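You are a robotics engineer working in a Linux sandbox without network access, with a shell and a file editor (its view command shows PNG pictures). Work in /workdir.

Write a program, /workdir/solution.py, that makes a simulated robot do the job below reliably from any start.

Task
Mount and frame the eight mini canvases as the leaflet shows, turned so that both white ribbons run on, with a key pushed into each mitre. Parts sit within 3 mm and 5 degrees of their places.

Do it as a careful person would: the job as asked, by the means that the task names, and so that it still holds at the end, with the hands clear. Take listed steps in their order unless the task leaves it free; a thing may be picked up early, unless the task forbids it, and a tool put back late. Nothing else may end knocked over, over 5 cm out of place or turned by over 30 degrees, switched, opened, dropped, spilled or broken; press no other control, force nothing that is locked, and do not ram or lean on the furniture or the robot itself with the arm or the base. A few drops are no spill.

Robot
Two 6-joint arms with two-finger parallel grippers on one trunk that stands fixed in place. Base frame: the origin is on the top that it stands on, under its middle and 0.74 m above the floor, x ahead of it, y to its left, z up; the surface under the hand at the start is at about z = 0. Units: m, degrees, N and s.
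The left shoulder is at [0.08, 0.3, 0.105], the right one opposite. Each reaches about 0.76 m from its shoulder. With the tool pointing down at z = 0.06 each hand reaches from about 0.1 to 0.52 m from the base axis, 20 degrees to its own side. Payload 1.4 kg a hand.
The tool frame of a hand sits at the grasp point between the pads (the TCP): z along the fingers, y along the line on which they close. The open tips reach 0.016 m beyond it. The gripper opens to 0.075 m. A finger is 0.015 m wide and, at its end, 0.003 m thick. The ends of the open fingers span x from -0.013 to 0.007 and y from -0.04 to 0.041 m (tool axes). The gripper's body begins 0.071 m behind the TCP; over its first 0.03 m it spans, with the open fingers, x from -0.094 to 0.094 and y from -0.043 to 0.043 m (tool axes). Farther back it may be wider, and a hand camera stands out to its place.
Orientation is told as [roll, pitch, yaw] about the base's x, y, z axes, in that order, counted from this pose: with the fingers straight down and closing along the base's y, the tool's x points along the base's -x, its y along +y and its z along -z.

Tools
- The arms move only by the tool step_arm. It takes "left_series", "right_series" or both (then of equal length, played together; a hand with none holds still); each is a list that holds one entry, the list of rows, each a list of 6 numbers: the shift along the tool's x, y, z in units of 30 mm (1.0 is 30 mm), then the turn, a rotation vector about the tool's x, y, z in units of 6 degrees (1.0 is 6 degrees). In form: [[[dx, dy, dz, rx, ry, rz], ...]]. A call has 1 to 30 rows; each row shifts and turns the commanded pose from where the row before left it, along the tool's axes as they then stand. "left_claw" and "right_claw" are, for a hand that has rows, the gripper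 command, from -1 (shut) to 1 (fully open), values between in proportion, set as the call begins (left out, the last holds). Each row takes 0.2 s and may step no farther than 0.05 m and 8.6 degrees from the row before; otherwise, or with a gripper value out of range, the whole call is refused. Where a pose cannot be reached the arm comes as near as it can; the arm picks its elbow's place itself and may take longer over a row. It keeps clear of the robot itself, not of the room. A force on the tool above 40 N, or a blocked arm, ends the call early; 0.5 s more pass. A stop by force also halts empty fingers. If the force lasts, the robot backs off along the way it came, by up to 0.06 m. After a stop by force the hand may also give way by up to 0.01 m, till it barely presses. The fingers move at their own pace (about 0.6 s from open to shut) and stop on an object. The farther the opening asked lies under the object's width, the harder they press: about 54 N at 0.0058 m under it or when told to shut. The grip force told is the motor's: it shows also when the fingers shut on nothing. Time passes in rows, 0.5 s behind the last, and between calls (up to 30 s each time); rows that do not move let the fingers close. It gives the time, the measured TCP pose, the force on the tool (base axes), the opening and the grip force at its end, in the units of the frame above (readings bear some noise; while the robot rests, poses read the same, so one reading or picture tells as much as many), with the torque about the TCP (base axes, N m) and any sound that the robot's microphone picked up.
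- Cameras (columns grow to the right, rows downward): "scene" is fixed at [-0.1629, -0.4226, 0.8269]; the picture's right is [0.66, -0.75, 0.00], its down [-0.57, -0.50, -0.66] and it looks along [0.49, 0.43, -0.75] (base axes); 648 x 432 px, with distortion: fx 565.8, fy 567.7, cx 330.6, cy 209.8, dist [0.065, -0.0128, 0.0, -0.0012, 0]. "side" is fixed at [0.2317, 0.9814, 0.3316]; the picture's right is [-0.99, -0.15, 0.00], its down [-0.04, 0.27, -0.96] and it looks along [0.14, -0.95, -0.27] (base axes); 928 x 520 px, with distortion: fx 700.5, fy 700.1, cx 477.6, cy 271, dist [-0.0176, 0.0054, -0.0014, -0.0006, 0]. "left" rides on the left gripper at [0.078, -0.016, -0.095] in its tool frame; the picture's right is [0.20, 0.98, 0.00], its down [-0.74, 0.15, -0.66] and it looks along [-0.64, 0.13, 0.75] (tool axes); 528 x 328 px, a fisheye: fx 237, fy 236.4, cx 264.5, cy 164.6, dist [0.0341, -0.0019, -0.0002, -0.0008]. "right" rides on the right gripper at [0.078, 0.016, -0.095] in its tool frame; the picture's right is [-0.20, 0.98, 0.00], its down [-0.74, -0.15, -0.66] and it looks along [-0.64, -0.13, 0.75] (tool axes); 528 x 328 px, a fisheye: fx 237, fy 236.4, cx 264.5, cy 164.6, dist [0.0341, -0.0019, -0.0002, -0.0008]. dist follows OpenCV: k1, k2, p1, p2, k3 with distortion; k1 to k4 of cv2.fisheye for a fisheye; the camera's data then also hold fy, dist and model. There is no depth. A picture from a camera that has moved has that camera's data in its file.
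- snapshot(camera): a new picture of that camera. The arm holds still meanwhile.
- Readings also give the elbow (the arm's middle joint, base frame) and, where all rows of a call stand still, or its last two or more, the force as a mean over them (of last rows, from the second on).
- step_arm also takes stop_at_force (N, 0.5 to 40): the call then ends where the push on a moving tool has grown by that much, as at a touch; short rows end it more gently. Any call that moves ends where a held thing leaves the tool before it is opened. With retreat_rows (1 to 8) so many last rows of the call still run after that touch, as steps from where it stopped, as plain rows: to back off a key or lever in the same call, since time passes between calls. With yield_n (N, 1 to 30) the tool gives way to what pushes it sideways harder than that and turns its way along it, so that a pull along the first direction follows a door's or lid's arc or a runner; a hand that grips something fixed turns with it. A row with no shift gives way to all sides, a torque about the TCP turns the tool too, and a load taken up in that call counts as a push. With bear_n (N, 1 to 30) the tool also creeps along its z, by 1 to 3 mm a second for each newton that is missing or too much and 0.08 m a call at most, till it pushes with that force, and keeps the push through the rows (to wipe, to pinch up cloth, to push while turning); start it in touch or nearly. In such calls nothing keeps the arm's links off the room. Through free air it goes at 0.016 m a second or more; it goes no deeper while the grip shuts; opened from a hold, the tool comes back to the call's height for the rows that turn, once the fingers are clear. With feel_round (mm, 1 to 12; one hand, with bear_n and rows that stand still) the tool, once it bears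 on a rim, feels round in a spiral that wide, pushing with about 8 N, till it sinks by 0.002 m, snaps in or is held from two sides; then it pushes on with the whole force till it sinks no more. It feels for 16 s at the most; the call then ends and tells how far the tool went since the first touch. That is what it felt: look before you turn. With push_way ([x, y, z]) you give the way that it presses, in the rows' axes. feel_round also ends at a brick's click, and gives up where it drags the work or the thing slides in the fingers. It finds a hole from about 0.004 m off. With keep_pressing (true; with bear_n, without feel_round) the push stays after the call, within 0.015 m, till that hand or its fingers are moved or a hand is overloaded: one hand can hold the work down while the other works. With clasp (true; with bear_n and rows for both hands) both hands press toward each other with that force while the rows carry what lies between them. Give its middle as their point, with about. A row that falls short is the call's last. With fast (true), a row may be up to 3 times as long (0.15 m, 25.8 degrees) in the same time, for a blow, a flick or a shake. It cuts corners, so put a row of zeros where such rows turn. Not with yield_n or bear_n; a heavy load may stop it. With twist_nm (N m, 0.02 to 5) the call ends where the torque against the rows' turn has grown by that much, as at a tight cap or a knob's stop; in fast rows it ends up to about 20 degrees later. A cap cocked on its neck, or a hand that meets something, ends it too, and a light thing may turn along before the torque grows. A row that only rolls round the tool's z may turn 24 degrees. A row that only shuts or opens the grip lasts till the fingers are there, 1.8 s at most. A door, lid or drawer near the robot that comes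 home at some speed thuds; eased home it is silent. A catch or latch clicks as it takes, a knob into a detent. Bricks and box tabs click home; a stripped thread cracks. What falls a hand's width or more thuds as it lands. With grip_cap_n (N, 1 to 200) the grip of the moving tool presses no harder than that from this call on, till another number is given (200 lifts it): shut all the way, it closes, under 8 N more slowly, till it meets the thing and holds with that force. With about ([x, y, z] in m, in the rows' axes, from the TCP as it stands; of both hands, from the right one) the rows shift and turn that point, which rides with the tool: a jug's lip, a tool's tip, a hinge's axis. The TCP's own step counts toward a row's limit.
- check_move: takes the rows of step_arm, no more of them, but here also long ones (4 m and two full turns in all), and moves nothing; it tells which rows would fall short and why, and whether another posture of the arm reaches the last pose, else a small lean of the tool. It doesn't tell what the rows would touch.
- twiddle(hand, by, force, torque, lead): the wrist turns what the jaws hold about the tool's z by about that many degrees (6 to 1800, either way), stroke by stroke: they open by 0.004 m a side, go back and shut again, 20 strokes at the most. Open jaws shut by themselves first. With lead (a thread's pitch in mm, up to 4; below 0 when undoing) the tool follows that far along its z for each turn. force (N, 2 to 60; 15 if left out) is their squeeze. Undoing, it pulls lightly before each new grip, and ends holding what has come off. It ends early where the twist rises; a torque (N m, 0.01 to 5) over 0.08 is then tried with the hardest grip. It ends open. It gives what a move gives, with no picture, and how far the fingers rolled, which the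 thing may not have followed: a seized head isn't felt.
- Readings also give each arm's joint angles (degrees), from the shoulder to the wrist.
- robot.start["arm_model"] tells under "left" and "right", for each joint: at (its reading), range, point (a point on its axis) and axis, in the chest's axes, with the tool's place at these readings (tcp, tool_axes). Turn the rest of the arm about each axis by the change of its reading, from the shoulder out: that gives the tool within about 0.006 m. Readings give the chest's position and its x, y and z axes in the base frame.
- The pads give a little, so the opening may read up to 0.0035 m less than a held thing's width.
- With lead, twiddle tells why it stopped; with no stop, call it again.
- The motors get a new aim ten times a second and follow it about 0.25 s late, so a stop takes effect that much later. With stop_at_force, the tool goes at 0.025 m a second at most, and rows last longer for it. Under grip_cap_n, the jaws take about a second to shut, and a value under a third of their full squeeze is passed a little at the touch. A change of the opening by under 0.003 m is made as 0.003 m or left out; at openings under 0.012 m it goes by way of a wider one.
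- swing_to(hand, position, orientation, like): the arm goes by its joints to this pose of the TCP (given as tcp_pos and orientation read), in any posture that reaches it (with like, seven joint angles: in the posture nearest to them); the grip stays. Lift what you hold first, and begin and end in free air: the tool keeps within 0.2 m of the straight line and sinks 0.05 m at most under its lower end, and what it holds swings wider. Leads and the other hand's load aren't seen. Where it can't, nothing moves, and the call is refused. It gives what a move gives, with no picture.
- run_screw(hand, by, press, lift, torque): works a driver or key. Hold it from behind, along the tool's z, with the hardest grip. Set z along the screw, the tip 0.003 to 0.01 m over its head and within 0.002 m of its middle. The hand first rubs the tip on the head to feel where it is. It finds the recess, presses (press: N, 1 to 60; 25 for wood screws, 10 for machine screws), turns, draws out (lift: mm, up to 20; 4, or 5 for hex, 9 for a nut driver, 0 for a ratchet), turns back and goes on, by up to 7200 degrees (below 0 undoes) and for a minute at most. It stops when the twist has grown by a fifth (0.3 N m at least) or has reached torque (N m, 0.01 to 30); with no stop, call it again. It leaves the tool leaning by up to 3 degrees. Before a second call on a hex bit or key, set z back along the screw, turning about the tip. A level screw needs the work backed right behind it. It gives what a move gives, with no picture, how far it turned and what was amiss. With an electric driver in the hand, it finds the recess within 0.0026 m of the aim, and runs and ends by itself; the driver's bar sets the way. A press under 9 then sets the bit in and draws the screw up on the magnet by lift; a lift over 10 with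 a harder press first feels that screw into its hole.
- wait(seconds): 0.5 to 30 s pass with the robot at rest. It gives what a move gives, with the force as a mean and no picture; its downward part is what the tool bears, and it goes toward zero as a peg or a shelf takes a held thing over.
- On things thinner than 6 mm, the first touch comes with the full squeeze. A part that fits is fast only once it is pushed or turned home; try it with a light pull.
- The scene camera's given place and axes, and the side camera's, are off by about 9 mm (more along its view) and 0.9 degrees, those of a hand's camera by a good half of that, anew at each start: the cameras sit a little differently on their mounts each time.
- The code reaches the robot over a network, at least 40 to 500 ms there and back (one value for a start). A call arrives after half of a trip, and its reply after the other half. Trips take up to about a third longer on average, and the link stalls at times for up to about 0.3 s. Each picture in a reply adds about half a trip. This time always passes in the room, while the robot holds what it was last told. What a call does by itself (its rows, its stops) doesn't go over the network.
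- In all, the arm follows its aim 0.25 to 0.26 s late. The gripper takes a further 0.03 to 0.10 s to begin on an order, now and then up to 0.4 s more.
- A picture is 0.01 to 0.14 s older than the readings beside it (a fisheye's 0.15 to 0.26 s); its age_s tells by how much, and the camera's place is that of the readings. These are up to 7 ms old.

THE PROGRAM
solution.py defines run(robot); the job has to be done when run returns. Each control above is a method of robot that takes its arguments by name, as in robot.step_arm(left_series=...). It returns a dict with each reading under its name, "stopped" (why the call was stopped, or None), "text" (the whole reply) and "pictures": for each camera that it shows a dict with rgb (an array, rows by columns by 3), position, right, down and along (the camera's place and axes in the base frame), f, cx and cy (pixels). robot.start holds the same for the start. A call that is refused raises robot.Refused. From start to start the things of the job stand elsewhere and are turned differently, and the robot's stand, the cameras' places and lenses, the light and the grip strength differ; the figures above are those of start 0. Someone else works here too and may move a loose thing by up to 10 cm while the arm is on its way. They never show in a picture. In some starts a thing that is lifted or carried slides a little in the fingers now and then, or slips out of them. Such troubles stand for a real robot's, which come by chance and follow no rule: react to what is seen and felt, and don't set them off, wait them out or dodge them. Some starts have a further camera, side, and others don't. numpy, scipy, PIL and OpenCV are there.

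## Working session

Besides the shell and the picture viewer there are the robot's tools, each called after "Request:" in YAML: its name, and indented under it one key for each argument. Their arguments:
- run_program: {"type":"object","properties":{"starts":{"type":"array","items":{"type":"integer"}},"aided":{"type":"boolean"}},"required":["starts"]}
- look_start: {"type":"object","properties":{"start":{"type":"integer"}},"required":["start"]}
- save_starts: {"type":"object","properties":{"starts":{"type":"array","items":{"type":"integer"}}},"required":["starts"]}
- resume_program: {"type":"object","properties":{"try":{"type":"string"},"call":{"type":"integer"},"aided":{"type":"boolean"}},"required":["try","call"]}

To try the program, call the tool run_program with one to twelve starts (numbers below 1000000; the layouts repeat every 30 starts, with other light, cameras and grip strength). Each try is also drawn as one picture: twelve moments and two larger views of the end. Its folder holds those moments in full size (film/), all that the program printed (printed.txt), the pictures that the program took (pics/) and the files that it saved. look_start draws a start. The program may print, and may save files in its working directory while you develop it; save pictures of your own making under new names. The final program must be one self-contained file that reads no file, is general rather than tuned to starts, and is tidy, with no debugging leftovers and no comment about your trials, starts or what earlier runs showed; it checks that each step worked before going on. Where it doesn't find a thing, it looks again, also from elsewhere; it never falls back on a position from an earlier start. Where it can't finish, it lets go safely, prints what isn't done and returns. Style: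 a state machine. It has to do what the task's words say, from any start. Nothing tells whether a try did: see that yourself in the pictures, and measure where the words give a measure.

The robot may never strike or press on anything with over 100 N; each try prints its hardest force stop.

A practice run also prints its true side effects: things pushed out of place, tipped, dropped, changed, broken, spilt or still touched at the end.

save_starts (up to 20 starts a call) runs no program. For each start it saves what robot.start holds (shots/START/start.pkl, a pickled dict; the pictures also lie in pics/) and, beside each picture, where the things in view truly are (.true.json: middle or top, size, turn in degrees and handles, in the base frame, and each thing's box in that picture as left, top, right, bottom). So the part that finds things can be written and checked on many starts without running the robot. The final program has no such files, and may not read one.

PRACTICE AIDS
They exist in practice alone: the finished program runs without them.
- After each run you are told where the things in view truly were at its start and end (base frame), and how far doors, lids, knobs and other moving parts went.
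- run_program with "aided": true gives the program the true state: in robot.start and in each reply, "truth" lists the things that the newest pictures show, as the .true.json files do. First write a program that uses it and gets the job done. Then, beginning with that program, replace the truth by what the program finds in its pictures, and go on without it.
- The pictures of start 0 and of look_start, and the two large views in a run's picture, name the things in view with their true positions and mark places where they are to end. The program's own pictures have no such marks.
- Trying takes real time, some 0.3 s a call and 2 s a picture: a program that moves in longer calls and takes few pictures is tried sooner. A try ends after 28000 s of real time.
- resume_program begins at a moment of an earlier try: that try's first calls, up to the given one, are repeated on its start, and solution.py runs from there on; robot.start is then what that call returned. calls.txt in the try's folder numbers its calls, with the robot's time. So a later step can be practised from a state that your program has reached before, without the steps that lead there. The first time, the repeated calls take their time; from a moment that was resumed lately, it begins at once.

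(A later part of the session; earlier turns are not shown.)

```bash
cd /workdir; sed -n 2330,2714p solution.py
```

```text
            if part.holder or carry.cost < HARD - 0.5 * part.setbacks:
                break
        return carry

    def rank(self, part):
        """What lies on other things or might topple is first, then what is easiest."""
        cost = Planner(self.scene, part, self.scene.free_seats(part)).direct().cost
        return lies_flat(part.pose) and part.size[2] < 0.03 or part.setbacks > 5, cost + part.setbacks

    def choose(self):
        """Keeps to the leaflet's order: canvases, then bars, then keys."""
        todo = [part for part in self.scene.parts if part.seat is None]
        if not todo or todo[0].kind != self.stage:
            return self.inspect
        todo = [part for part in todo if part.kind == self.stage and part.setbacks < MOST_SETBACKS]
        if not todo:
            return None
        missing = [part for part in todo if part.pose is None and part in self.dropped and part.setbacks < 4]
        known = [part for part in todo if part.pose is not None and not missing]
        for self.part in sorted(known, key=self.rank):
            if self.part.looks and self.part.votes < 0.9:
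                return self.examine
            self.carry = self.plan(self.part)
            if np.isfinite(self.carry.cost):
                return self.approach
        for self.part in [part for part in known if part.setbacks > 2 and lies_flat(part.pose)]:
            self.carry = Planner(self.scene, self.part, []).dragging()
            if np.isfinite(self.carry.cost):
                return self.drag
        for part in missing or todo:
            part.setbacks += 3
            if part.pose is not None:
                self.lose(part)
            elif part.setbacks > 3:
                self.dropped.add(part)
        self.survey.want(self.scene.board.pose[:3, 3], 0.45, 0.3)
        self.looks_left = 12
        return self.search

    def examine(self):
        """Looks at one end of a bar, to tell how it lies."""
        part = self.part
        part.looks -= 1
        self.survey.wanted[:] = 0
        self.survey.want(apply(part.pose, ((-1) ** part.looks * (part.size[0] - 0.015), 0, 0)), 0.02)
        self.take_in(self.survey.move_on(self.scene.arms))
        return self.search if part.pose is None else self.choose

    # Taking a part

    def grip_pose(self):
        return self.part.pose @ self.carry.grip

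    def leeway(self, opening):
        """How far the hand may stray on its way down before it meets the part, or something else."""
        q = self.arm.joints(pick_poses(self.grip_pose()))
        outside = -1 if np.isnan(q).any() else Room(self.scene, self.arm, [self.part]).gaps(q, opening).min()
        return min(outside, (opening - grip_width(self.part, self.carry.grip)) / 2 - 0.001)

    def grip_error(self):
        return to_vector(inv(self.grip_pose()) @ self.arm.tool())

    def approach(self):
        """Goes over the part and makes sure that it is still there."""
        scene, arm, part, planned = self.scene, self.arm, self.part, self.part.pose
        park(scene, scene.other(arm))
        arm.resume()
        opening = max(grip_width(part, self.carry.grip) + np.array(PICK_GAPS),
                      key=lambda opening: self.leeway(opening) + 0.1 * opening)
        travel(scene, arm, arm.joints(pick_poses(self.grip_pose())[0]), opening)
        if arm.opening < opening - 0.001:  # the fingers leave out small changes
            arm.set_fingers(opening + 0.004)
            arm.set_fingers(opening)
        scene.belief.loosen(part, FALLEN / 9 if planned[2, 3] > 0.002 else lying(1, 1))
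        if part not in self.take_in(arm, [(part, lying(6, 0.8 / part.size[0] ** 0.7))]):
            part.setbacks += 1
            if part.pose is not None:
                self.lose(part)
            return self.search
        part.seat = scene.seat_under(part, 1.5, 2)
        if part.seat is not None:
            return self.choose
        change = to_vector(inv(planned) @ part.pose)
        if max(np.linalg.norm(change[:3]) / 0.012, np.linalg.norm(change[3:]) / (8 * DEG)) > 1 \
                or self.leeway(opening) < TIGHT_GAP / 2:
            part.setbacks += 1
            return self.choose
        return self.descend

    def descend(self):
        """Brings the open fingers round the part. Where there is little room, they are first centred just over it."""
        scene, arm, part = self.scene, self.arm, self.part
        for _ in range(3 * (self.leeway(arm.opening) < 0.0055)):
            arm.glide(self.grip_pose() @ shift(z=-0.02), 0.4)
            look(scene, arm)
            if abs(self.grip_error()[1]) < 0.0012:
                break
        _, near, there = pick_poses(self.grip_pose())
        arm.follow(np.vstack([arm.line(near), arm.line(there, near)]), 0.4)
        tolerance = np.array((2, 3, 1.5) if part.kind == "key" else (3, 3, 2)) * MM
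        for tries in range(4):
            scene.belief.loosen(part, lying(0.5, 0.5))
            if part not in self.take_in(arm, [(part, lying(3, 0.4 / part.size[0] ** 0.7))]):
                break
            error = self.grip_error()
            if (abs(error[:3]) < tolerance * (1 + tries * (0.3 if self.carry.seat is None else 0.1))).all():
                return self.grip
            if np.linalg.norm(error[:3]) > 0.015 or np.linalg.norm(error[3:]) > 25 * DEG:
                break
            arm.glide(self.grip_pose() @ shift(*-0.3 * error[:3]), 0.25, free=False)
        part.setbacks += 1
        self.rise(arm)
        return self.search

    def grip(self):
        arm, part = self.arm, self.part
        opening = arm.opening
        most = grip_width(part, self.carry.grip)
        least = most if is_square(part, self.carry.grip) else 0.55 * min(most, 2 * part.size[1])
        arm.shut(LIGHT_SQUEEZE if part.kind == "key" and not is_square(part, self.carry.grip) else FULL_SQUEEZE)
        if not least - 0.0025 < arm.opening + PAD_GIVE < most + 0.0025:
            arm.set_fingers(opening)
            self.rise(arm)
            self.scene.belief.loosen(part, lying(4, 4))
            part.setbacks += 1
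            return self.choose
        attach(arm, part)
        self.misses = 0
        return self.lift

    def drag(self):
        """Draws a part that no grip can reach into the open, with the shut fingers bearing on its top."""
        scene, arm, part, bearing = self.scene, self.arm, self.part, shift(z=-0.007)
        park(scene, scene.other(arm))
        arm.resume()
        travel(scene, arm, arm.joints(pick_poses(self.grip_pose())[0]), 0)
        look(scene, arm)
        arm.glide(pick_poses(self.grip_pose())[1], 0.4)
        if part in look(scene, arm):
            for T in (part.pose, self.carry.goal):
                arm.glide(bearing @ T @ self.carry.grip, 0.25, free=False)
        self.rise(arm)
        part.setbacks += 1
        self.lose(part)
        return self.search

    def rise(self, arm, height=0.05):
        """Goes straight up or, where the arm is too short for that, back along the fingers."""
        try:
            arm.glide(shift(z=height) @ arm.tool(), 0.4, free=False)
        except NoWay:
            arm.glide(arm.tool() @ shift(z=-height), 0.4, free=False)

    def lift(self):
        if self.carry.seat is not None and miss(self.part, self.seat_error()) < 0.002:
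            return self.ease_in
        self.rise(self.arm)
        look(self.scene, self.arm)
        return self.bring

    # Bringing it to its place

    def bring(self):
        """Carries the part over its goal, planned anew for the way it sits in the fingers."""
        scene, part = self.scene, self.part
        arm, carry = part.holder, self.plan(part, detour=self.misses >= len(AIM_OFFSETS))
        if not np.isfinite(carry.cost):
            part.setbacks += 1
            self.put_down(arm)
            return self.search
        self.carry, held = carry, part.pose
        travel(scene, arm, arm.joints(place_poses(carry.goal @ inv(held))[0]))
        look(scene, arm)
        if np.linalg.norm(to_vector(inv(held) @ part.pose) / np.repeat((0.003, 4 * DEG), 3)) > 1:
            return self.bring
        return self.set_down if carry.seat is None else self.aim

    def set_down(self):
        """Leaves the part on a free spot, to be taken again with a better grip or by the other hand.

        One that is tilted there tips over its lowest edge once the fingers are drawn back.
        """
        arm, part, goal = self.arm, self.part, self.carry.goal
        near, there = (shift(z=z - SPOT_HEIGHT) @ goal @ inv(part.pose) for z in (0.012, -0.0015))
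        arm.follow(np.vstack([arm.line(near), arm.line(there, near)]), 0.3, free=False)
        T, way, (_, half, height) = part.place(), int(np.sign(goal[2, 1].round(3))) * (part.roll > 0), part.size
        self.let_go(arm)
        T = flat(*apply(T, (0, -way * half, 0))[:2], np.arctan2(T[1, 0], T[0, 0])) @ shift(y=-way * height / 2)
        part.lay(part.roll + way)
        part.assume(T, lying(4, 2))
        part.detours = 0 if way else part.detours + 1
        part.setbacks += part.detours > 2
        if way:
            part.question(2 * (part.roll % 2))
            arm.glide(arm.tool() @ shift(z=-0.03), 0.2, free=False)
        self.rise(arm)
        if self.misses >= len(AIM_OFFSETS) or way and part.colour and not part.roll:  # its ribbon has to be seen anew
            self.lose(part, fallen=True)
        self.take_in(arm)
        return self.search if part.pose is None else self.choose

    def let_go(self, arm):
        part, opening = arm.load, arm.finger_gap() + RELEASE_GAP
        detach(arm, spread(0.5, 0.5))
        arm.set_fingers(opening)
        return part

    def put_down(self, arm):
        """Lowers a part that can go nowhere till it rests on what is under it."""
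        part = arm.load
        points = np.vstack(skin(part.shape, 150)[:2])
        T = resting(part.place()[None].copy(), points, Room(self.scene, arm).low)[0]
        with contextlib.suppress(Interrupted):
            arm.glide(T @ inv(part.pose), 0.3, free=False)
        if arm.load:
            self.let_go(arm)
            self.lose(part, fallen=True)
        self.rise(arm)

    # Putting it on

    def seat_pose(self, part, seat):
        """Where a seat is. A key's goes with the two bars that form its slot."""
        T = self.scene.board.pose @ seat
        bars = [bar for bar in self.scene.parts if part.kind == "key" and bar.material == "bar"
                and bar.seat is not None and box_distance(T[None, :3, 3], [bar.box()])[0] < 0.01]
        shifts = [to_vector(inv(T) @ bar.pose @ inv(bar.seat) @ seat) for bar in bars]
        return T @ from_vector(np.mean(shifts, 0)) if bars else T

    def seat_error(self):
        return to_vector(inv(self.seat_pose(self.part, self.carry.seat)) @ self.part.place())

    def entry(self):
        """A bar that goes between others has to pass their mitres before it gets to its dowels."""
        if self.part.material != "bar":
            return ENTRIES[self.part.kind]
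        placed = {bar.kind for bar in self.scene.parts if bar.material == "bar" and bar.seat is not None}
        return ENTRIES["last bar" if placed - {self.part.kind} else "first bar"]

    def has_entered(self):
        """Goes by the highest corner, less what the pictures leave unsure of the tilt."""
        error = self.seat_error()
        return error[2] + max(abs(error[[4, 3]]) @ self.part.size[:2] - 0.001, 0) < self.entry().entered

    def aim(self):
        """Holds the part just over its seat, corrects by sight till it would land right, and dips it."""
        arm, part, entry = self.arm, self.part, self.entry()
        offset = shift(*AIM_OFFSETS[self.misses] + (0, entry.wide), entry.touch)

        def target():
            return self.seat_pose(part, self.carry.seat) @ offset

        way_down = arm.line(target() @ shift(z=0.016) @ inv(part.pose))
        arm.follow(np.vstack([way_down, above(arm, target(), AIM_HEIGHT)]), 0.25)
        arm.resume()
        for nudges in range(10):
            look(self.scene, arm)
            error, rates, angle = landing(arm, target())
            height = (inv(target()) @ part.place())[2, 3]
            if miss(part, error) < entry.tolerance * (1 + nudges / 10) or nudges == 9:
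                break
            change = best_nudge(part, error, rates)
            change[1] = -0.3 * DEG * (height < 0.002)
            arm.nudge(change)
        dip(arm, angle * (height + entry.depth) / height if height > 0.001 else DEG)
        look(self.scene, arm, YIELD)
        return self.ease_in

    def push(self, goal):
        """Drives the part toward a pose in its seat's axes, and looks where it has got to."""
        scene, part = self.scene, self.part
        self.arm.glide(self.seat_pose(part, self.carry.seat) @ goal @ inv(part.pose), 0.15, free=False)
        placed = [other for other in scene.parts if other.seat is not None]
        scene.belief.jolt([scene.board] + placed, BOARD_PLAY)
        for other in placed:
            scene.belief.loosen(other, SEAT_PLAY)
        look(scene, self.arm, YIELD)

    def ease_in(self):
        """Pushes gently till the part has entered. One that was aimed wide first slides inward over its dowels."""
        for inward, down in [(0.0035, 0.004)] * (self.entry().wide > 0) + [(0, 0.009)]:
            if not self.has_entered():
                self.push(shift(y=-inward, z=self.seat_error()[2] - down))
        return self.press if self.has_entered() else self.withdraw

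    def press(self):
        """Pushes the part home. A bar that jams is let go, since pulling it out would lift the board."""
        for pushes in range(4):
            self.push(shift(z=-0.003 * (pushes + 1)))
            if self.seat_error()[2] < 0.0012 + 0.0004 * pushes:
                return self.release
            if not self.has_entered():
                return self.withdraw
        return self.release if self.part.material == "bar" and self.part.setbacks < 4 else self.withdraw

    def withdraw(self):
        """Lifts a part that does not go in, to be aimed anew."""
        arm, part, entry = self.arm, self.part, self.entry()
        if part.kind == "key" and self.seat_error()[2] > 0.6 * entry.touch:
            correct_distance(part, entry.touch - 0.3 * MM - self.seat_error()[2])
        self.misses += 1
        self.rise(arm, entry.touch + 0.008 - self.seat_error()[2])
        if self.misses % 3:
            return self.aim
        part.setbacks += 1
        self.rise(arm, 0.025)
        return self.bring

    def release(self):
        arm, part = self.arm, self.part
        self.let_go(arm)
        part.seat = self.carry.seat
        self.rise(arm, PLACE_HOVER)
        self.check_seats(arm, [part])
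        return self.search if part.pose is None else self.choose

    # Checking

    def check_seats(self, arm, parts):
        """Gives the parts that a look confirms. One that is seen off its seat twice running has to be done again."""
        scene = self.scene
        seen = self.take_in(arm, [(part, spread(2, 0.25 / part.size[0] ** 0.7)) for part in parts])
        for part in [part for part in parts if part in seen and part.seat is not None]:
            part.doubts = (scene.seat_under(part, 2.5, 4) is None) * (part.doubts + 1)
            if part.doubts == 1:
                part.assume(scene.board.pose @ part.seat, spread(0.5, 0.5), scene.board)
                seen.discard(part)
            elif part.doubts:
                part.seat, part.doubts = None, 0
                part.setbacks += 2
        return seen

    def inspect(self):
        """After each stage, all that has been put on is looked over."""
        scene = self.scene
        unseen = {part for part in scene.parts if part.seat is not None}
        for looks in range(6):
            if unseen and (looks < 4 or any(part.doubts for part in unseen)):
                self.survey.wanted[:] = 0
                for part in unseen:
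                    self.survey.want(part.pose[:3, 3], 0.03)
                unseen -= self.check_seats(self.survey.move_on(scene.arms), unseen)
                unseen = {part for part in unseen if part.seat is not None}
        todo = [part for part in scene.parts if part.seat is None]
        if not todo:
            return None
        self.stage = todo[0].kind
        return self.choose

    # When a move has been cut short

    def recover(self):
        """Finds out whether the part is still held, gets the hand clear, and goes on from there."""
        scene = self.scene
        for arm in scene.arms:
            arm.resume()
        if self.survey is None or scene.board.pose is None:
            return self.find_board if self.survey else self.wake
        if self.part:
            self.part.setbacks += 1
            self.misses += 1
        for arm in scene.arms:
            if arm.has_dropped():
                self.lose(arm.load, fallen=True)
            if arm.tool()[2, 3] < 0.07:
                with contextlib.suppress(Interrupted):
                    self.rise(arm, 0.04)
            if arm.load and arm.load.setbacks < MOST_SETBACKS:
                return self.bring
            if arm.load:
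                self.put_down(arm)
        return self.search

    def finish(self):
        for arm in self.scene.arms:
            with contextlib.suppress(Interrupted):
                if arm.load:
                    self.put_down(arm)
                park(self.scene, arm)
        left = [part.name for part in self.scene.parts if part.seat is None]
        print("Not done: " + ", ".join(left) if left else "All canvases, bars and keys are in place.")


def run(robot):
    Job(robot).run()
```

Request:
run_program:
  starts: [280,281,282,283,284,285,286,287,288,289,290,291]

```text
start 280: the program ran to its end; ended at 766 s after 486 calls; force stops 0; side effects: none; picture: runs/039_start280/film.png
truly, at the start (base frame, m): long frame bar middle [0.471, -0.022, 0.01], turned -92.0 degrees; long frame bar middle [0.517, -0.025, 0.01], turned 90.0 degrees; short frame bar middle [0.338, 0.203, 0.01], turned 1.0 degrees; short frame bar middle [0.417, -0.342, 0.01], turned 86.0 degrees; bow-tie key middle [0.515, 0.291, 0.009], turned 151.0 degrees; bow-tie key middle [0.531, -0.346, 0.009], turned 163.0 degrees; bow-tie key middle [0.153, 0.146, 0.009], turned 114.0 degrees; bow-tie key middle [0.304, -0.374, 0.009], turned 77.0 degrees; purple mini canvas middle [0.29, -0.254, 0.008], turned -100.0 degrees; blue mini canvas middle [0.452, 0.268, 0.008], turned 175.0 degrees; teal mini canvas middle [0.486, -0.241, 0.008], turned -9.0 degrees; green mini canvas middle [0.067, 0.144, 0.008], turned -119.0 degrees; pink mini canvas middle [0.496, 0.192, 0.008], turned 73.0 degrees; red mini canvas middle [0.246, -0.419, 0.008], turned 107.0 degrees; orange mini canvas middle [0.187, 0.219, 0.008], turned 150.0 degrees; yellow mini canvas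 middle [0.109, -0.027, 0.008], turned -132.0 degrees
truly, at the end (base frame, m): long frame bar middle [0.402, -0.025, 0.024], turned -90.0 degrees; long frame bar middle [0.237, -0.025, 0.024], turned 90.0 degrees; short frame bar middle [0.32, 0.123, 0.024], turned 0.0 degrees; short frame bar middle [0.32, -0.173, 0.024], turned 180.0 degrees; bow-tie key middle [0.399, 0.12, 0.033], turned 135.0 degrees; bow-tie key middle [0.399, -0.17, 0.033], turned 45.0 degrees; bow-tie key middle [0.24, 0.12, 0.033], turned 45.0 degrees; bow-tie key middle [0.24, -0.169, 0.033], turned 135.0 degrees; purple mini canvas middle [0.352, 0.073, 0.03], turned -90.0 degrees; blue mini canvas middle [0.352, 0.008, 0.03], turned -90.0 degrees; teal mini canvas middle [0.352, -0.058, 0.03], turned -90.0 degrees; green mini canvas middle [0.352, -0.122, 0.03], turned -90.0 degrees; pink mini canvas middle [0.287, 0.073, 0.03], turned -90.0 degrees; red mini canvas middle [0.287, 0.007, 0.03], turned -90.0 degrees; orange mini canvas middle [0.287, -0.057, 0.03], turned -90.0 degrees; yellow mini canvas middle [0.287, -0.123, 0.03], turned -90.0 degrees
All canvases, bars and keys are in place.

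start 281: the program ran to its end; ended at 1166 s after 616 calls; force stops 0; side effects: none; picture: runs/039_start281/film.png
truly, at the start (base frame, m): long frame bar middle [0.476, -0.292, 0.01], turned -90.0 degrees; long frame bar middle [0.517, -0.325, 0.01], turned 90.0 degrees; short frame bar middle [0.316, -0.108, 0.01], turned -6.0 degrees; short frame bar middle [0.339, -0.614, 0.01], turned 0.0 degrees; bow-tie key middle [0.154, -0.306, 0.009], turned 33.0 degrees; bow-tie key middle [0.464, -0.601, 0.009], turned 176.0 degrees; bow-tie key middle [0.581, -0.058, 0.009], turned 157.0 degrees; bow-tie key middle [0.466, -0.503, 0.009], turned -169.0 degrees; purple mini canvas middle [0.164, -0.712, 0.008], turned -143.0 degrees; blue mini canvas middle [0.193, -0.022, 0.008], turned 13.0 degrees; teal mini canvas middle [0.537, -0.636, 0.008], turned -13.0 degrees; green mini canvas middle [0.133, -0.164, 0.008], turned -24.0 degrees; pink mini canvas middle [0.497, -0.021, 0.008], turned -64.0 degrees; red mini canvas middle [0.281, -0.686, 0.008], turned -166.0 degrees; orange mini canvas middle [0.277, -0.023, 0.008], turned -102.0 degrees; yellow mini canvas middle [0.066, -0.504, 0.008], turned -171.0 degrees
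truly, at the end (base frame, m): long frame bar middle [0.402, -0.325, 0.024], turned -90.0 degrees; long frame bar middle [0.237, -0.325, 0.024], turned 90.0 degrees; short frame bar middle [0.32, -0.177, 0.024], turned 0.0 degrees; short frame bar middle [0.32, -0.472, 0.024], turned -180.0 degrees; bow-tie key middle [0.24, -0.469, 0.033], turned 135.0 degrees; bow-tie key middle [0.24, -0.18, 0.033], turned 45.0 degrees; bow-tie key middle [0.399, -0.469, 0.033], turned -135.0 degrees; bow-tie key middle [0.4, -0.181, 0.033], turned -44.0 degrees; purple mini canvas middle [0.352, -0.228, 0.03], turned -90.0 degrees; blue mini canvas middle [0.352, -0.293, 0.03], turned -90.0 degrees; teal mini canvas middle [0.352, -0.357, 0.03], turned -90.0 degrees; green mini canvas middle [0.352, -0.422, 0.03], turned -90.0 degrees; pink mini canvas middle [0.287, -0.227, 0.03], turned -90.0 degrees; red mini canvas middle [0.288, -0.292, 0.03], turned -90.0 degrees; orange mini canvas middle [0.287, -0.357, 0.03], turned -90.0 degrees; yellow mini canvas middle [0.287, -0.422, 0.03], turned -90.0 degrees
All canvases, bars and keys are in place.

start 282: the program ran to its end; ended at 845 s after 554 calls; force stops 0; side effects: none; picture: runs/039_start282/film.png
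truly, at the start (base frame, m): long frame bar middle [0.466, -0.074, 0.01], turned -87.0 degrees; long frame bar middle [0.517, 0.025, 0.01], turned 90.0 degrees; short frame bar middle [0.331, 0.228, 0.01], turned 0.0 degrees; short frame bar middle [0.332, -0.19, 0.01], turned -179.0 degrees; bow-tie key middle [0.367, 0.341, 0.009], turned -12.0 degrees; bow-tie key middle [0.302, -0.288, 0.009], turned 117.0 degrees; bow-tie key middle [0.432, 0.297, 0.009], turned -46.0 degrees; bow-tie key middle [0.403, -0.238, 0.009], turned 169.0 degrees; purple mini canvas middle [0.435, -0.307, 0.008], turned 157.0 degrees; blue mini canvas middle [0.239, 0.291, 0.008], turned -13.0 degrees; teal mini canvas middle [0.569, -0.304, 0.008], turned 17.0 degrees; green mini canvas middle [0.132, 0.192, 0.008], turned -136.0 degrees; pink mini canvas middle [0.511, 0.304, 0.008], turned -170.0 degrees; red mini canvas middle [0.137, -0.097, 0.008], turned -116.0 degrees; orange mini canvas middle [0.485, 0.403, 0.008], turned 110.0 degrees; yellow mini canvas middle [0.165, -0.178, 0.008], turned 100.0 degrees
truly, at the end (base frame, m): long frame bar middle [0.237, 0.025, 0.024], turned 90.0 degrees; long frame bar middle [0.402, 0.025, 0.024], turned -90.0 degrees; short frame bar middle [0.32, 0.173, 0.024], turned 0.0 degrees; short frame bar middle [0.319, -0.123, 0.024], turned 180.0 degrees; bow-tie key middle [0.24, 0.169, 0.033], turned 45.0 degrees; bow-tie key middle [0.24, -0.12, 0.033], turned 135.0 degrees; bow-tie key middle [0.399, 0.169, 0.033], turned -44.0 degrees; bow-tie key middle [0.399, -0.12, 0.033], turned 45.0 degrees; purple mini canvas middle [0.353, 0.122, 0.03], turned -90.0 degrees; blue mini canvas middle [0.352, 0.058, 0.03], turned -90.0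 degrees; teal mini canvas middle [0.352, -0.007, 0.03], turned -90.0 degrees; green mini canvas middle [0.352, -0.073, 0.03], turned -90.0 degrees; pink mini canvas middle [0.287, 0.122, 0.03], turned -90.0 degrees; red mini canvas middle [0.287, 0.058, 0.03], turned -90.0 degrees; orange mini canvas middle [0.287, -0.007, 0.03], turned -90.0 degrees; yellow mini canvas middle [0.287, -0.073, 0.03], turned -90.0 degrees
All canvases, bars and keys are in place.

start 283: the program ran to its end; ended at 861 s after 535 calls; force stops 0; side effects: none; picture: runs/039_start283/film.png
truly, at the start (base frame, m): long frame bar middle [0.46, -0.104, 0.01], turned -87.0 degrees; long frame bar middle [0.516, -0.137, 0.01], turned 89.0 degrees; short frame bar middle [0.31, 0.081, 0.01], turned 0.0 degrees; short frame bar middle [0.425, -0.352, 0.01], turned 177.0 degrees; bow-tie key middle [0.38, 0.181, 0.009], turned 136.0 degrees; bow-tie key middle [0.317, -0.505, 0.009], turned 27.0 degrees; bow-tie key middle [0.644, 0.139, 0.009], turned -34.0 degrees; bow-tie key middle [0.334, -0.458, 0.009], turned -105.0 degrees; purple mini canvas middle [0.185, -0.338, 0.008], turned -81.0 degrees; blue mini canvas middle [0.495, 0.296, 0.008], turned 37.0 degrees; teal mini canvas middle [0.475, -0.471, 0.008], turned -128.0 degrees; green mini canvas middle [0.126, -0.017, 0.008], turned -93.0 degrees; pink mini canvas middle [0.513, 0.197, 0.008], turned 137.0 degrees; red mini canvas middle [0.188, -0.475, 0.008], turned 95.0 degrees; orange mini canvas middle [0.134, 0.172, 0.008], turned -81.0 degrees; yellow mini canvas middle [0.266, -0.423, 0.008], turned 138.0 degrees
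truly, at the end (base frame, m): long frame bar middle [0.402, -0.125, 0.024], turned -90.0 degrees; long frame bar middle [0.237, -0.125, 0.024], turned 90.0 degrees; short frame bar middle [0.32, 0.022, 0.024], turned 1.0 degrees; short frame bar middle [0.32, -0.272, 0.024], turned -180.0 degrees; bow-tie key middle [0.399, 0.02, 0.033], turned -45.0 degrees; bow-tie key middle [0.24, 0.019, 0.033], turned 45.0 degrees; bow-tie key middle [0.399, -0.269, 0.033], turned -135.0 degrees; bow-tie key middle [0.24, -0.27, 0.033], turned -45.0 degrees; purple mini canvas middle [0.352, -0.028, 0.03], turned -90.0 degrees; blue mini canvas middle [0.352, -0.092, 0.03], turned -90.0 degrees; teal mini canvas middle [0.352, -0.158, 0.03], turned -90.0 degrees; green mini canvas middle [0.352, -0.223, 0.03], turned -90.0 degrees; pink mini canvas middle [0.287, -0.028, 0.03], turned -90.0 degrees; red mini canvas middle [0.287, -0.093, 0.03], turned -90.0 degrees; orange mini canvas middle [0.287, -0.158, 0.03], turned -90.0 degrees; yellow mini canvas middle [0.287, -0.222, 0.03], turned -90.0 degrees
All canvases, bars and keys are in place.

start 284: the program ran to its end; ended at 803 s after 546 calls; force stops 0; side effects: none; picture: runs/039_start284/film.png
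truly, at the start (base frame, m): long frame bar middle [0.472, -0.038, 0.01], turned -90.0 degrees; long frame bar middle [0.518, -0.025, 0.01], turned 89.0 degrees; short frame bar middle [0.125, 0.108, 0.01], turned 87.0 degrees; short frame bar middle [0.233, -0.244, 0.01], turned -177.0 degrees; bow-tie key middle [0.461, 0.311, 0.009], turned 128.0 degrees; bow-tie key middle [0.087, -0.072, 0.009], turned 36.0 degrees; bow-tie key middle [0.346, 0.269, 0.009], turned 104.0 degrees; bow-tie key middle [0.545, -0.29, 0.009], turned -36.0 degrees; purple mini canvas middle [0.38, -0.305, 0.008], turned 46.0 degrees; blue mini canvas middle [0.42, 0.231, 0.008], turned 144.0 degrees; teal mini canvas middle [0.522, -0.442, 0.008], turned -10.0 degrees; green mini canvas middle [0.212, 0.262, 0.008], turned -88.0 degrees; pink mini canvas middle [0.501, 0.376, 0.008], turned -9.0 degrees; red mini canvas middle [0.48, -0.309, 0.008], turned 59.0 degrees; orange mini canvas middle [0.151, -0.048, 0.008], turned -61.0 degrees; yellow mini canvas middle [0.201, -0.356, 0.008], turned -140.0 degrees
truly, at the end (base frame, m): long frame bar middle [0.402, -0.024, 0.024], turned -90.0 degrees; long frame bar middle [0.238, -0.024, 0.024], turned 90.0 degrees; short frame bar middle [0.32, 0.123, 0.024], turned 0.0 degrees; short frame bar middle [0.32, -0.172, 0.024], turned 180.0 degrees; bow-tie key middle [0.399, 0.12, 0.033], turned -45.0 degrees; bow-tie key middle [0.399, -0.169, 0.033], turned -134.0 degrees; bow-tie key middle [0.24, 0.12, 0.033], turned 45.0 degrees; bow-tie key middle [0.24, -0.168, 0.033], turned -45.0 degrees; purple mini canvas middle [0.352, 0.073, 0.03], turned -90.0 degrees; blue mini canvas middle [0.352, 0.008, 0.03], turned -90.0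 degrees; teal mini canvas middle [0.352, -0.057, 0.03], turned -90.0 degrees; green mini canvas middle [0.353, -0.122, 0.03], turned -90.0 degrees; pink mini canvas middle [0.287, 0.073, 0.03], turned -90.0 degrees; red mini canvas middle [0.288, 0.007, 0.03], turned -90.0 degrees; orange mini canvas middle [0.288, -0.057, 0.03], turned -90.0 degrees; yellow mini canvas middle [0.287, -0.122, 0.03], turned -90.0 degrees
All canvases, bars and keys are in place.

start 285: the program ran to its end; ended at 934 s after 591 calls; force stops 0; side effects: none; picture: runs/039_start285/film.png
truly, at the start (base frame, m): long frame bar middle [0.458, -0.018, 0.01], turned -89.0 degrees; long frame bar middle [0.509, 0.014, 0.01], turned 88.0 degrees; short frame bar middle [0.376, 0.234, 0.01], turned -8.0 degrees; short frame bar middle [0.308, -0.244, 0.01], turned 11.0 degrees; bow-tie key middle [0.69, 0.265, 0.009], turned 158.0 degrees; bow-tie key middle [0.324, -0.424, 0.009], turned -111.0 degrees; bow-tie key middle [0.249, 0.218, 0.009], turned -176.0 degrees; bow-tie key middle [0.407, -0.447, 0.009], turned -120.0 degrees; purple mini canvas middle [0.228, -0.393, 0.008], turned 82.0 degrees; blue mini canvas middle [0.583, 0.266, 0.008], turned -54.0 degrees; teal mini canvas middle [0.495, -0.334, 0.008], turned 114.0 degrees; green mini canvas middle [0.144, 0.119, 0.008], turned -63.0 degrees; pink mini canvas middle [0.495, 0.341, 0.008], turned 135.0 degrees; red mini canvas middle [0.388, -0.339, 0.008], turned 63.0 degrees; orange mini canvas middle [0.171, 0.35, 0.008], turned -78.0 degrees; yellow mini canvas middle [0.155, -0.205, 0.008], turned 71.0 degrees
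truly, at the end (base frame, m): long frame bar middle [0.402, -0.025, 0.024], turned -90.0 degrees; long frame bar middle [0.237, -0.025, 0.024], turned 90.0 degrees; short frame bar middle [0.319, 0.122, 0.024], turned 0.0 degrees; short frame bar middle [0.319, -0.173, 0.024], turned -180.0 degrees; bow-tie key middle [0.399, 0.119, 0.033], turned -45.0 degrees; bow-tie key middle [0.24, -0.17, 0.033], turned -45.0 degrees; bow-tie key middle [0.24, 0.119, 0.033], turned -134.0 degrees; bow-tie key middle [0.399, -0.169, 0.033], turned 45.0 degrees; purple mini canvas middle [0.352, 0.072, 0.03], turned -90.0 degrees; blue mini canvas middle [0.353, 0.007, 0.03], turned -90.0 degrees; teal mini canvas middle [0.352, -0.058, 0.03], turned -90.0 degrees; green mini canvas middle [0.352, -0.123, 0.03], turned -90.0 degrees; pink mini canvas middle [0.287, 0.073, 0.03], turned -90.0 degrees; red mini canvas middle [0.287, 0.007, 0.03], turned -90.0 degrees; orange mini canvas middle [0.287, -0.058, 0.03], turned -90.0 degrees; yellow mini canvas middle [0.287, -0.123, 0.03], turned -90.0 degrees
All canvases, bars and keys are in place.

start 286: the program ran to its end; ended at 898 s after 563 calls; force stops 0; side effects: none; picture: runs/039_start286/film.png
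truly, at the start (base frame, m): long frame bar middle [0.467, 0.086, 0.01], turned -93.0 degrees; long frame bar middle [0.518, 0.074, 0.01], turned 90.0 degrees; short frame bar middle [0.356, 0.299, 0.01], turned -4.0 degrees; short frame bar middle [0.356, -0.156, 0.01], turned -174.0 degrees; bow-tie key middle [0.525, 0.383, 0.009], turned 97.0 degrees; bow-tie key middle [0.307, -0.269, 0.009], turned -164.0 degrees; bow-tie key middle [0.607, 0.45, 0.009], turned -6.0 degrees; bow-tie key middle [0.369, -0.244, 0.009], turned -101.0 degrees; purple mini canvas middle [0.173, -0.309, 0.008], turned 20.0 degrees; blue mini canvas middle [0.402, 0.364, 0.008], turned -92.0 degrees; teal mini canvas middle [0.441, -0.316, 0.008], turned -91.0 degrees; green mini canvas middle [0.17, 0.374, 0.008], turned 74.0 degrees; pink mini canvas middle [0.619, 0.349, 0.008], turned 134.0 degrees; red mini canvas middle [0.064, -0.113, 0.008], turned 39.0 degrees; orange mini canvas middle [0.272, 0.363, 0.008], turned -173.0 degrees; yellow mini canvas middle [0.196, -0.212, 0.008], turned 166.0 degrees
truly, at the end (base frame, m): long frame bar middle [0.237, 0.075, 0.024], turned 90.0 degrees; long frame bar middle [0.403, 0.075, 0.024], turned -90.0 degrees; short frame bar middle [0.32, 0.223, 0.024], turned 0.0 degrees; short frame bar middle [0.32, -0.073, 0.024], turned -180.0 degrees; bow-tie key middle [0.399, 0.22, 0.033], turned 135.0 degrees; bow-tie key middle [0.24, -0.07, 0.033], turned -45.0 degrees; bow-tie key middle [0.24, 0.22, 0.033], turned -135.0 degrees; bow-tie key middle [0.399, -0.07, 0.033], turned 45.0 degrees; purple mini canvas middle [0.352, 0.173, 0.03], turned -90.0 degrees; blue mini canvas middle [0.352, 0.108, 0.03], turned -90.0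 degrees; teal mini canvas middle [0.352, 0.042, 0.03], turned -90.0 degrees; green mini canvas middle [0.353, -0.022, 0.03], turned -90.0 degrees; pink mini canvas middle [0.287, 0.173, 0.03], turned -90.0 degrees; red mini canvas middle [0.287, 0.107, 0.03], turned -89.0 degrees; orange mini canvas middle [0.287, 0.043, 0.03], turned -90.0 degrees; yellow mini canvas middle [0.287, -0.023, 0.03], turned -90.0 degrees
The step 'bring' was cut short: Interrupted('stopped in row 20 (left hand): the held thing left the tool; the commanded pose is now the measured one')
All canvases, bars and keys are in place.

start 287: the program ran to its end; ended at 898 s after 477 calls; force stops 0; side effects: none; picture: runs/039_start287/film.png
truly, at the start (base frame, m): long frame bar middle [0.471, -0.253, 0.01], turned -90.0 degrees; long frame bar middle [0.517, -0.27, 0.01], turned 89.0 degrees; short frame bar middle [0.303, -0.016, 0.01], turned 1.0 degrees; short frame bar middle [0.215, -0.432, 0.01], turned 169.0 degrees; bow-tie key middle [0.428, 0.002, 0.009], turned -85.0 degrees; bow-tie key middle [0.456, -0.475, 0.009], turned -119.0 degrees; bow-tie key middle [0.139, -0.009, 0.009], turned 34.0 degrees; bow-tie key middle [0.573, -0.537, 0.009], turned -23.0 degrees; purple mini canvas middle [0.143, -0.221, 0.008], turned -111.0 degrees; blue mini canvas middle [0.36, 0.062, 0.008], turned -74.0 degrees; teal mini canvas middle [0.371, -0.619, 0.008], turned 168.0 degrees; green mini canvas middle [0.487, 0.152, 0.008], turned -28.0 degrees; pink mini canvas middle [0.511, 0.063, 0.008], turned 146.0 degrees; red mini canvas middle [0.22, -0.623, 0.008], turned -42.0 degrees; orange mini canvas middle [0.137, -0.087, 0.008], turned 78.0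 degrees; yellow mini canvas middle [0.188, -0.523, 0.008], turned -75.0 degrees
truly, at the end (base frame, m): long frame bar middle [0.237, -0.225, 0.024], turned 90.0 degrees; long frame bar middle [0.402, -0.225, 0.024], turned -90.0 degrees; short frame bar middle [0.32, -0.078, 0.024], turned 0.0 degrees; short frame bar middle [0.32, -0.372, 0.024], turned -180.0 degrees; bow-tie key middle [0.24, -0.369, 0.033], turned -45.0 degrees; bow-tie key middle [0.399, -0.369, 0.033], turned -135.0 degrees; bow-tie key middle [0.24, -0.081, 0.033], turned -135.0 degrees; bow-tie key middle [0.399, -0.081, 0.033], turned -45.0 degrees; purple mini canvas middle [0.352, -0.128, 0.03], turned -90.0 degrees; blue mini canvas middle [0.352, -0.193, 0.03], turned -90.0 degrees; teal mini canvas middle [0.352, -0.257, 0.03], turned -90.0 degrees; green mini canvas middle [0.353, -0.322, 0.03], turned -90.0 degrees; pink mini canvas middle [0.287, -0.128, 0.03], turned -90.0 degrees; red mini canvas middle [0.287, -0.193, 0.03], turned -90.0 degrees; orange mini canvas middle [0.287, -0.257, 0.03], turned -90.0 degrees; yellow mini canvas middle [0.287, -0.322, 0.03], turned -90.0 degrees
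All canvases, bars and keys are in place.

start 288: the program ran to its end; ended at 794 s after 507 calls; force stops 0; side effects: none; picture: runs/039_start288/film.png
truly, at the start (base frame, m): long frame bar middle [0.47, -0.222, 0.01], turned -88.0 degrees; long frame bar middle [0.517, -0.225, 0.01], turned 90.0 degrees; short frame bar middle [0.333, -0.007, 0.01], turned -1.0 degrees; short frame bar middle [0.337, -0.434, 0.01], turned -180.0 degrees; bow-tie key middle [0.463, 0.083, 0.009], turned 31.0 degrees; bow-tie key middle [0.187, -0.289, 0.009], turned 158.0 degrees; bow-tie key middle [0.32, 0.044, 0.009], turned 142.0 degrees; bow-tie key middle [0.142, -0.31, 0.009], turned -57.0 degrees; purple mini canvas middle [0.377, -0.632, 0.008], turned -166.0 degrees; blue mini canvas middle [0.663, 0.109, 0.008], turned -139.0 degrees; teal mini canvas middle [0.506, -0.636, 0.008], turned -85.0 degrees; green mini canvas middle [0.129, -0.106, 0.008], turned -15.0 degrees; pink mini canvas middle [0.581, 0.056, 0.008], turned -107.0 degrees; red mini canvas middle [0.294, -0.61, 0.008], turned -140.0 degrees; orange mini canvas middle [0.135, -0.002, 0.008], turned -111.0 degrees; yellow mini canvas middle [0.198, -0.488, 0.008], turned 93.0 degrees
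truly, at the end (base frame, m): long frame bar middle [0.402, -0.225, 0.024], turned -90.0 degrees; long frame bar middle [0.237, -0.225, 0.024], turned 90.0 degrees; short frame bar middle [0.32, -0.078, 0.024], turned 0.0 degrees; short frame bar middle [0.32, -0.372, 0.024], turned -180.0 degrees; bow-tie key middle [0.24, -0.08, 0.033], turned 45.0 degrees; bow-tie key middle [0.24, -0.369, 0.033], turned 135.0 degrees; bow-tie key middle [0.399, -0.369, 0.033], turned 45.0 degrees; bow-tie key middle [0.399, -0.08, 0.033], turned -45.0 degrees; purple mini canvas middle [0.352, -0.128, 0.03], turned -90.0 degrees; blue mini canvas middle [0.352, -0.192, 0.03], turned -90.0 degrees; teal mini canvas middle [0.353, -0.258, 0.03], turned -90.0 degrees; green mini canvas middle [0.352, -0.322, 0.03], turned -90.0 degrees; pink mini canvas middle [0.288, -0.128, 0.03], turned -90.0 degrees; red mini canvas middle [0.287, -0.193, 0.03], turned -90.0 degrees; orange mini canvas middle [0.287, -0.258, 0.03], turned -90.0 degrees; yellow mini canvas middle [0.287, -0.322, 0.03], turned -90.0 degrees
All canvases, bars and keys are in place.

start 289: the program ran to its end; ended at 887 s after 571 calls; force stops 0; side effects: none; picture: runs/039_start289/film.png
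truly, at the start (base frame, m): long frame bar middle [0.468, -0.004, 0.01], turned -89.0 degrees; long frame bar middle [0.515, 0.026, 0.01], turned 90.0 degrees; short frame bar middle [0.203, 0.217, 0.01], turned -180.0 degrees; short frame bar middle [0.334, -0.196, 0.01], turned 179.0 degrees; bow-tie key middle [0.325, 0.232, 0.009], turned 106.0 degrees; bow-tie key middle [0.358, -0.249, 0.009], turned 132.0 degrees; bow-tie key middle [0.517, 0.259, 0.009], turned -107.0 degrees; bow-tie key middle [0.465, -0.328, 0.009], turned -25.0 degrees; purple mini canvas middle [0.385, -0.371, 0.008], turned -61.0 degrees; blue mini canvas middle [0.418, 0.288, 0.008], turned 139.0 degrees; teal mini canvas middle [0.596, -0.276, 0.008], turned -71.0 degrees; green mini canvas middle [0.253, 0.31, 0.008], turned 105.0 degrees; pink mini canvas middle [0.513, 0.342, 0.008], turned -82.0 degrees; red mini canvas middle [0.216, -0.269, 0.008], turned 49.0 degrees; orange mini canvas middle [0.61, 0.301, 0.008], turned -74.0 degrees; yellow mini canvas middle [0.151, -0.029, 0.008], turned 36.0 degrees
truly, at the end (base frame, m): long frame bar middle [0.402, 0.025, 0.024], turned -90.0 degrees; long frame bar middle [0.237, 0.025, 0.024], turned 90.0 degrees; short frame bar middle [0.32, 0.173, 0.024], turned 0.0 degrees; short frame bar middle [0.32, -0.123, 0.024], turned -180.0 degrees; bow-tie key middle [0.24, 0.17, 0.033], turned 45.0 degrees; bow-tie key middle [0.24, -0.119, 0.033], turned 135.0 degrees; bow-tie key middle [0.399, 0.17, 0.033], turned -45.0 degrees; bow-tie key middle [0.4, -0.119, 0.033], turned -135.0 degrees; purple mini canvas middle [0.352, 0.123, 0.03], turned -90.0 degrees; blue mini canvas middle [0.352, 0.058, 0.03], turned -90.0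 degrees; teal mini canvas middle [0.352, -0.008, 0.03], turned -90.0 degrees; green mini canvas middle [0.352, -0.072, 0.03], turned -90.0 degrees; pink mini canvas middle [0.287, 0.123, 0.03], turned -90.0 degrees; red mini canvas middle [0.288, 0.058, 0.03], turned -90.0 degrees; orange mini canvas middle [0.287, -0.008, 0.03], turned -90.0 degrees; yellow mini canvas middle [0.287, -0.073, 0.03], turned -90.0 degrees
All canvases, bars and keys are in place.

start 290: the program ran to its end; ended at 994 s after 546 calls; force stops 0; side effects: none; picture: runs/039_start290/film.png
truly, at the start (base frame, m): long frame bar middle [0.46, 0.164, 0.01], turned -90.0 degrees; long frame bar middle [0.517, 0.175, 0.01], turned 90.0 degrees; short frame bar middle [0.303, 0.38, 0.01], turned 2.0 degrees; short frame bar middle [0.331, -0.083, 0.01], turned 171.0 degrees; bow-tie key middle [0.126, 0.203, 0.009], turned 90.0 degrees; bow-tie key middle [0.472, -0.055, 0.009], turned -108.0 degrees; bow-tie key middle [0.501, 0.428, 0.009], turned 59.0 degrees; bow-tie key middle [0.558, -0.11, 0.009], turned -128.0 degrees; purple mini canvas middle [0.128, -0.006, 0.008], turned 35.0 degrees; blue mini canvas middle [0.431, 0.448, 0.008], turned 171.0 degrees; teal mini canvas middle [0.36, -0.168, 0.008], turned 23.0 degrees; green mini canvas middle [0.163, 0.46, 0.008], turned 84.0 degrees; pink mini canvas middle [0.651, 0.44, 0.008], turned 0.0 degrees; red mini canvas middle [0.29, -0.262, 0.008], turned 11.0 degrees; orange mini canvas middle [0.239, 0.441, 0.008], turned -1.0 degrees; yellow mini canvas middle [0.211, -0.185, 0.008], turned 58.0 degrees
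truly, at the end (base frame, m): long frame bar middle [0.402, 0.175, 0.024], turned -90.0 degrees; long frame bar middle [0.237, 0.175, 0.024], turned 90.0 degrees; short frame bar middle [0.32, 0.323, 0.024], turned 0.0 degrees; short frame bar middle [0.32, 0.028, 0.024], turned -180.0 degrees; bow-tie key middle [0.24, 0.32, 0.033], turned 45.0 degrees; bow-tie key middle [0.399, 0.32, 0.033], turned 135.0 degrees; bow-tie key middle [0.399, 0.031, 0.033], turned 45.0 degrees; purple mini canvas middle [0.352, 0.273, 0.03], turned -90.0 degrees; blue mini canvas middle [0.352, 0.207, 0.03], turned -90.0 degrees; teal mini canvas middle [0.352, 0.142, 0.03], turned -90.0 degrees; green mini canvas middle [0.352, 0.078, 0.03], turned -90.0 degrees; pink mini canvas middle [0.288, 0.272, 0.03], turned -90.0 degrees; red mini canvas middle [0.287, 0.207, 0.03], turned -90.0 degrees; orange mini canvas middle [0.287, 0.143, 0.03], turned -90.0 degrees; yellow mini canvas middle [0.287, 0.078, 0.03], turned -90.0 degrees; frame backboard middle [0.32, 0.175, 0.019], turned -90.0 degrees
All canvases, bars and keys are in place.

start 291: the program ran to its end; ended at 1022 s after 555 calls; force stops 0; side effects: none; picture: runs/039_start291/film.png
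truly, at the start (base frame, m): long frame bar middle [0.465, 0.075, 0.01], turned -90.0 degrees; long frame bar middle [0.514, 0.051, 0.01], turned 89.0 degrees; short frame bar middle [0.147, 0.06, 0.01], turned -110.0 degrees; short frame bar middle [0.348, -0.142, 0.01], turned 178.0 degrees; bow-tie key middle [0.396, 0.361, 0.009], turned 122.0 degrees; bow-tie key middle [0.455, -0.2, 0.009], turned -136.0 degrees; bow-tie key middle [0.164, 0.191, 0.009], turned -3.0 degrees; bow-tie key middle [0.608, -0.212, 0.009], turned 124.0 degrees; purple mini canvas middle [0.145, -0.206, 0.008], turned -101.0 degrees; blue mini canvas middle [0.316, 0.357, 0.008], turned -13.0 degrees; teal mini canvas middle [0.438, -0.369, 0.008], turned 99.0 degrees; green mini canvas middle [0.211, 0.353, 0.008], turned -9.0 degrees; pink mini canvas middle [0.502, 0.377, 0.008], turned -118.0 degrees; red mini canvas middle [0.295, -0.215, 0.008], turned -145.0 degrees; orange mini canvas middle [0.404, 0.284, 0.008], turned 28.0 degrees; yellow mini canvas middle [0.427, -0.268, 0.008], turned 68.0 degrees
truly, at the end (base frame, m): long frame bar middle [0.237, 0.075, 0.024], turned 90.0 degrees; long frame bar middle [0.403, 0.075, 0.024], turned -90.0 degrees; short frame bar middle [0.32, 0.222, 0.024], turned 0.0 degrees; short frame bar middle [0.32, -0.073, 0.024], turned 180.0 degrees; bow-tie key middle [0.399, 0.219, 0.033], turned 135.0 degrees; bow-tie key middle [0.24, -0.07, 0.033], turned -45.0 degrees; bow-tie key middle [0.24, 0.219, 0.033], turned 45.0 degrees; bow-tie key middle [0.4, -0.07, 0.033], turned 45.0 degrees; purple mini canvas middle [0.353, 0.173, 0.03], turned -90.0 degrees; blue mini canvas middle [0.352, 0.107, 0.03], turned -90.0 degrees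; teal mini canvas middle [0.353, 0.042, 0.03], turned -90.0 degrees; green mini canvas middle [0.352, -0.022, 0.03], turned -90.0 degrees; pink mini canvas middle [0.287, 0.172, 0.03], turned -90.0 degrees; red mini canvas middle [0.288, 0.107, 0.03], turned -90.0 degrees; orange mini canvas middle [0.287, 0.043, 0.03], turned -90.0 degrees; yellow mini canvas middle [0.287, -0.023, 0.03], turned -90.0 degrees
All canvases, bars and keys are in place.
```

View /workdir/runs/039_start290/film.png

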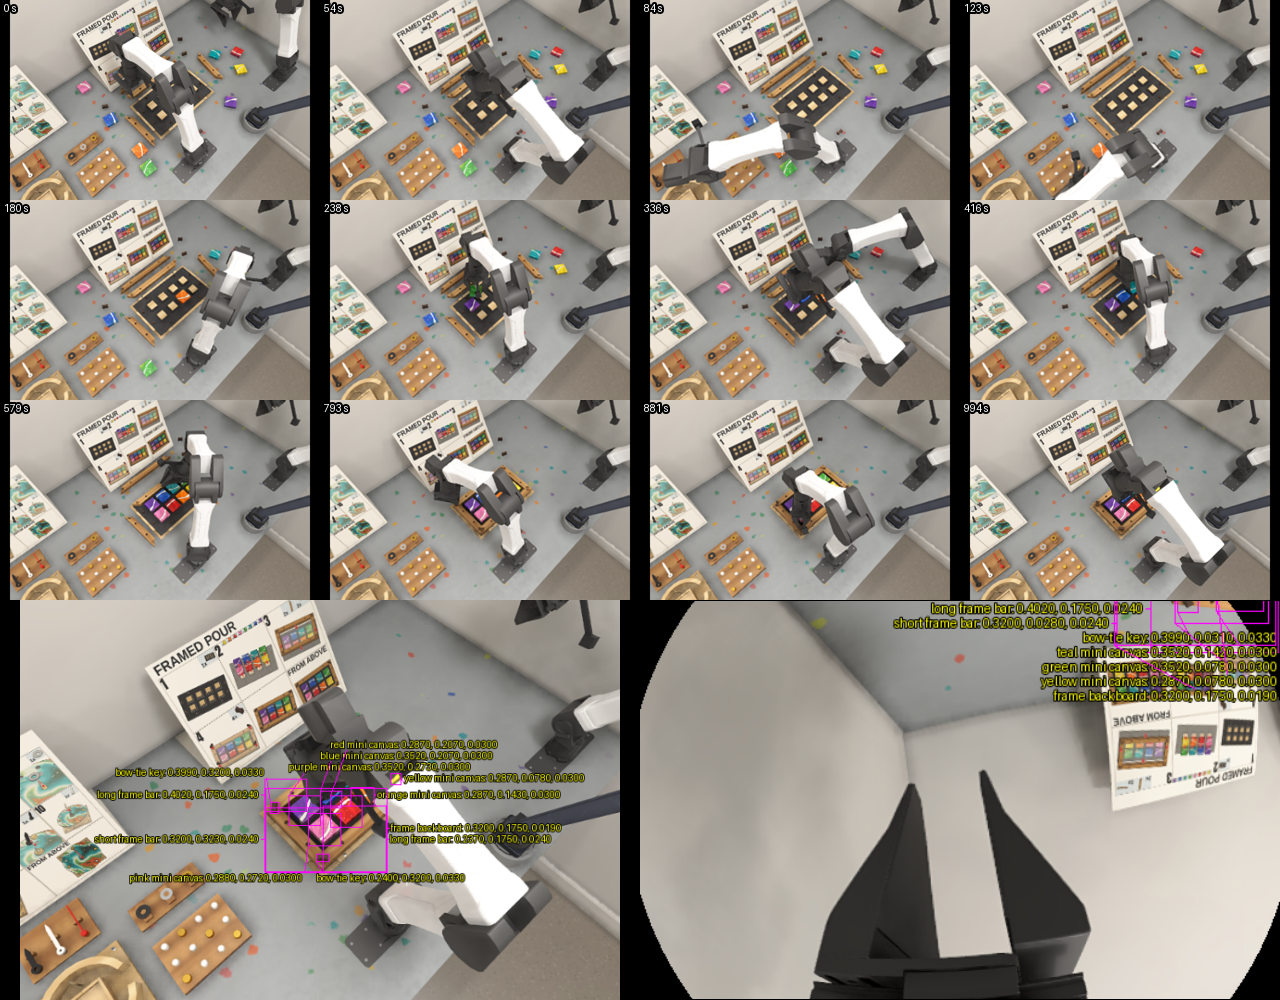

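```bash
cd /workdir; cp solution.py /tmp/final_039.py; ls runs/039_start290 runs/039_start290/film; ls runs/039_start290/pics | tail -8; tail -12 runs/039_start290/calls.txt | cut -c1-200
```

```text
runs/039_start290:
calls.txt
film
film.png
pics
printed.txt
solution.py

runs/039_start290/film:
00_0s.png
01_54s.png
02_84s.png
03_123s.png
04_180s.png
05_238s.png
06_336s.png
07_416s.png
08_579s.png
09_793s.png
10_881s.png
11_994s.png
589_left.json
589_left.png
592_left.json
592_left.png
595_left.json
595_left.png
597_left.json
597_left.png
535 969.9 s step_arm
536 970.2 s snapshot
537 972.2 s step_arm
538 972.4 s snapshot
539 974.0 s step_arm
540 976.2 s step_arm
541 976.5 s snapshot
542 981.7 s step_arm
543 982.0 s snapshot
544 987.1 s step_arm
545 987.4 s snapshot
546 993.6 s step_arm
```

```bash
cd /workdir; cat > /tmp/last.py <<'E'
import sys,glob,os,cv2,numpy as np
tags=sys.argv[2:]; n=int(sys.argv[1]); ims=[]
for t in tags:
    fs=sorted(glob.glob(f'runs/{t}/pics/*.png'),key=lambda f:int(os.path.basename(f).split('_')[0]))[-n:]
    for f in fs:
        im=cv2.imread(f); im=cv2.resize(im,(528,328))
        cv2.putText(im,t[-3:]+' '+os.path.basename(f)[:-4],(5,320),0,0.5,(0,255,255),1); ims.append(im)
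c=3 if len(ims)>4 else 2
while len(ims)%c: ims.append(np.zeros_like(ims[0]))
M=np.vstack([np.hstack(ims[i:i+c]) for i in range(0,len(ims),c)])
if c==2: M=cv2.resize(M,None,fx=1.5,fy=1.5,interpolation=cv2.INTER_CUBIC)
cv2.imwrite('v/a.png',M)
E
python /tmp/last.py 4 039_start290; cp v/a.png v/b.png; python /tmp/last.py 1 039_start28{0,1,2,3,4,5,6,7,8,9} 039_start29{0,1}
```

```text
(no output)
```

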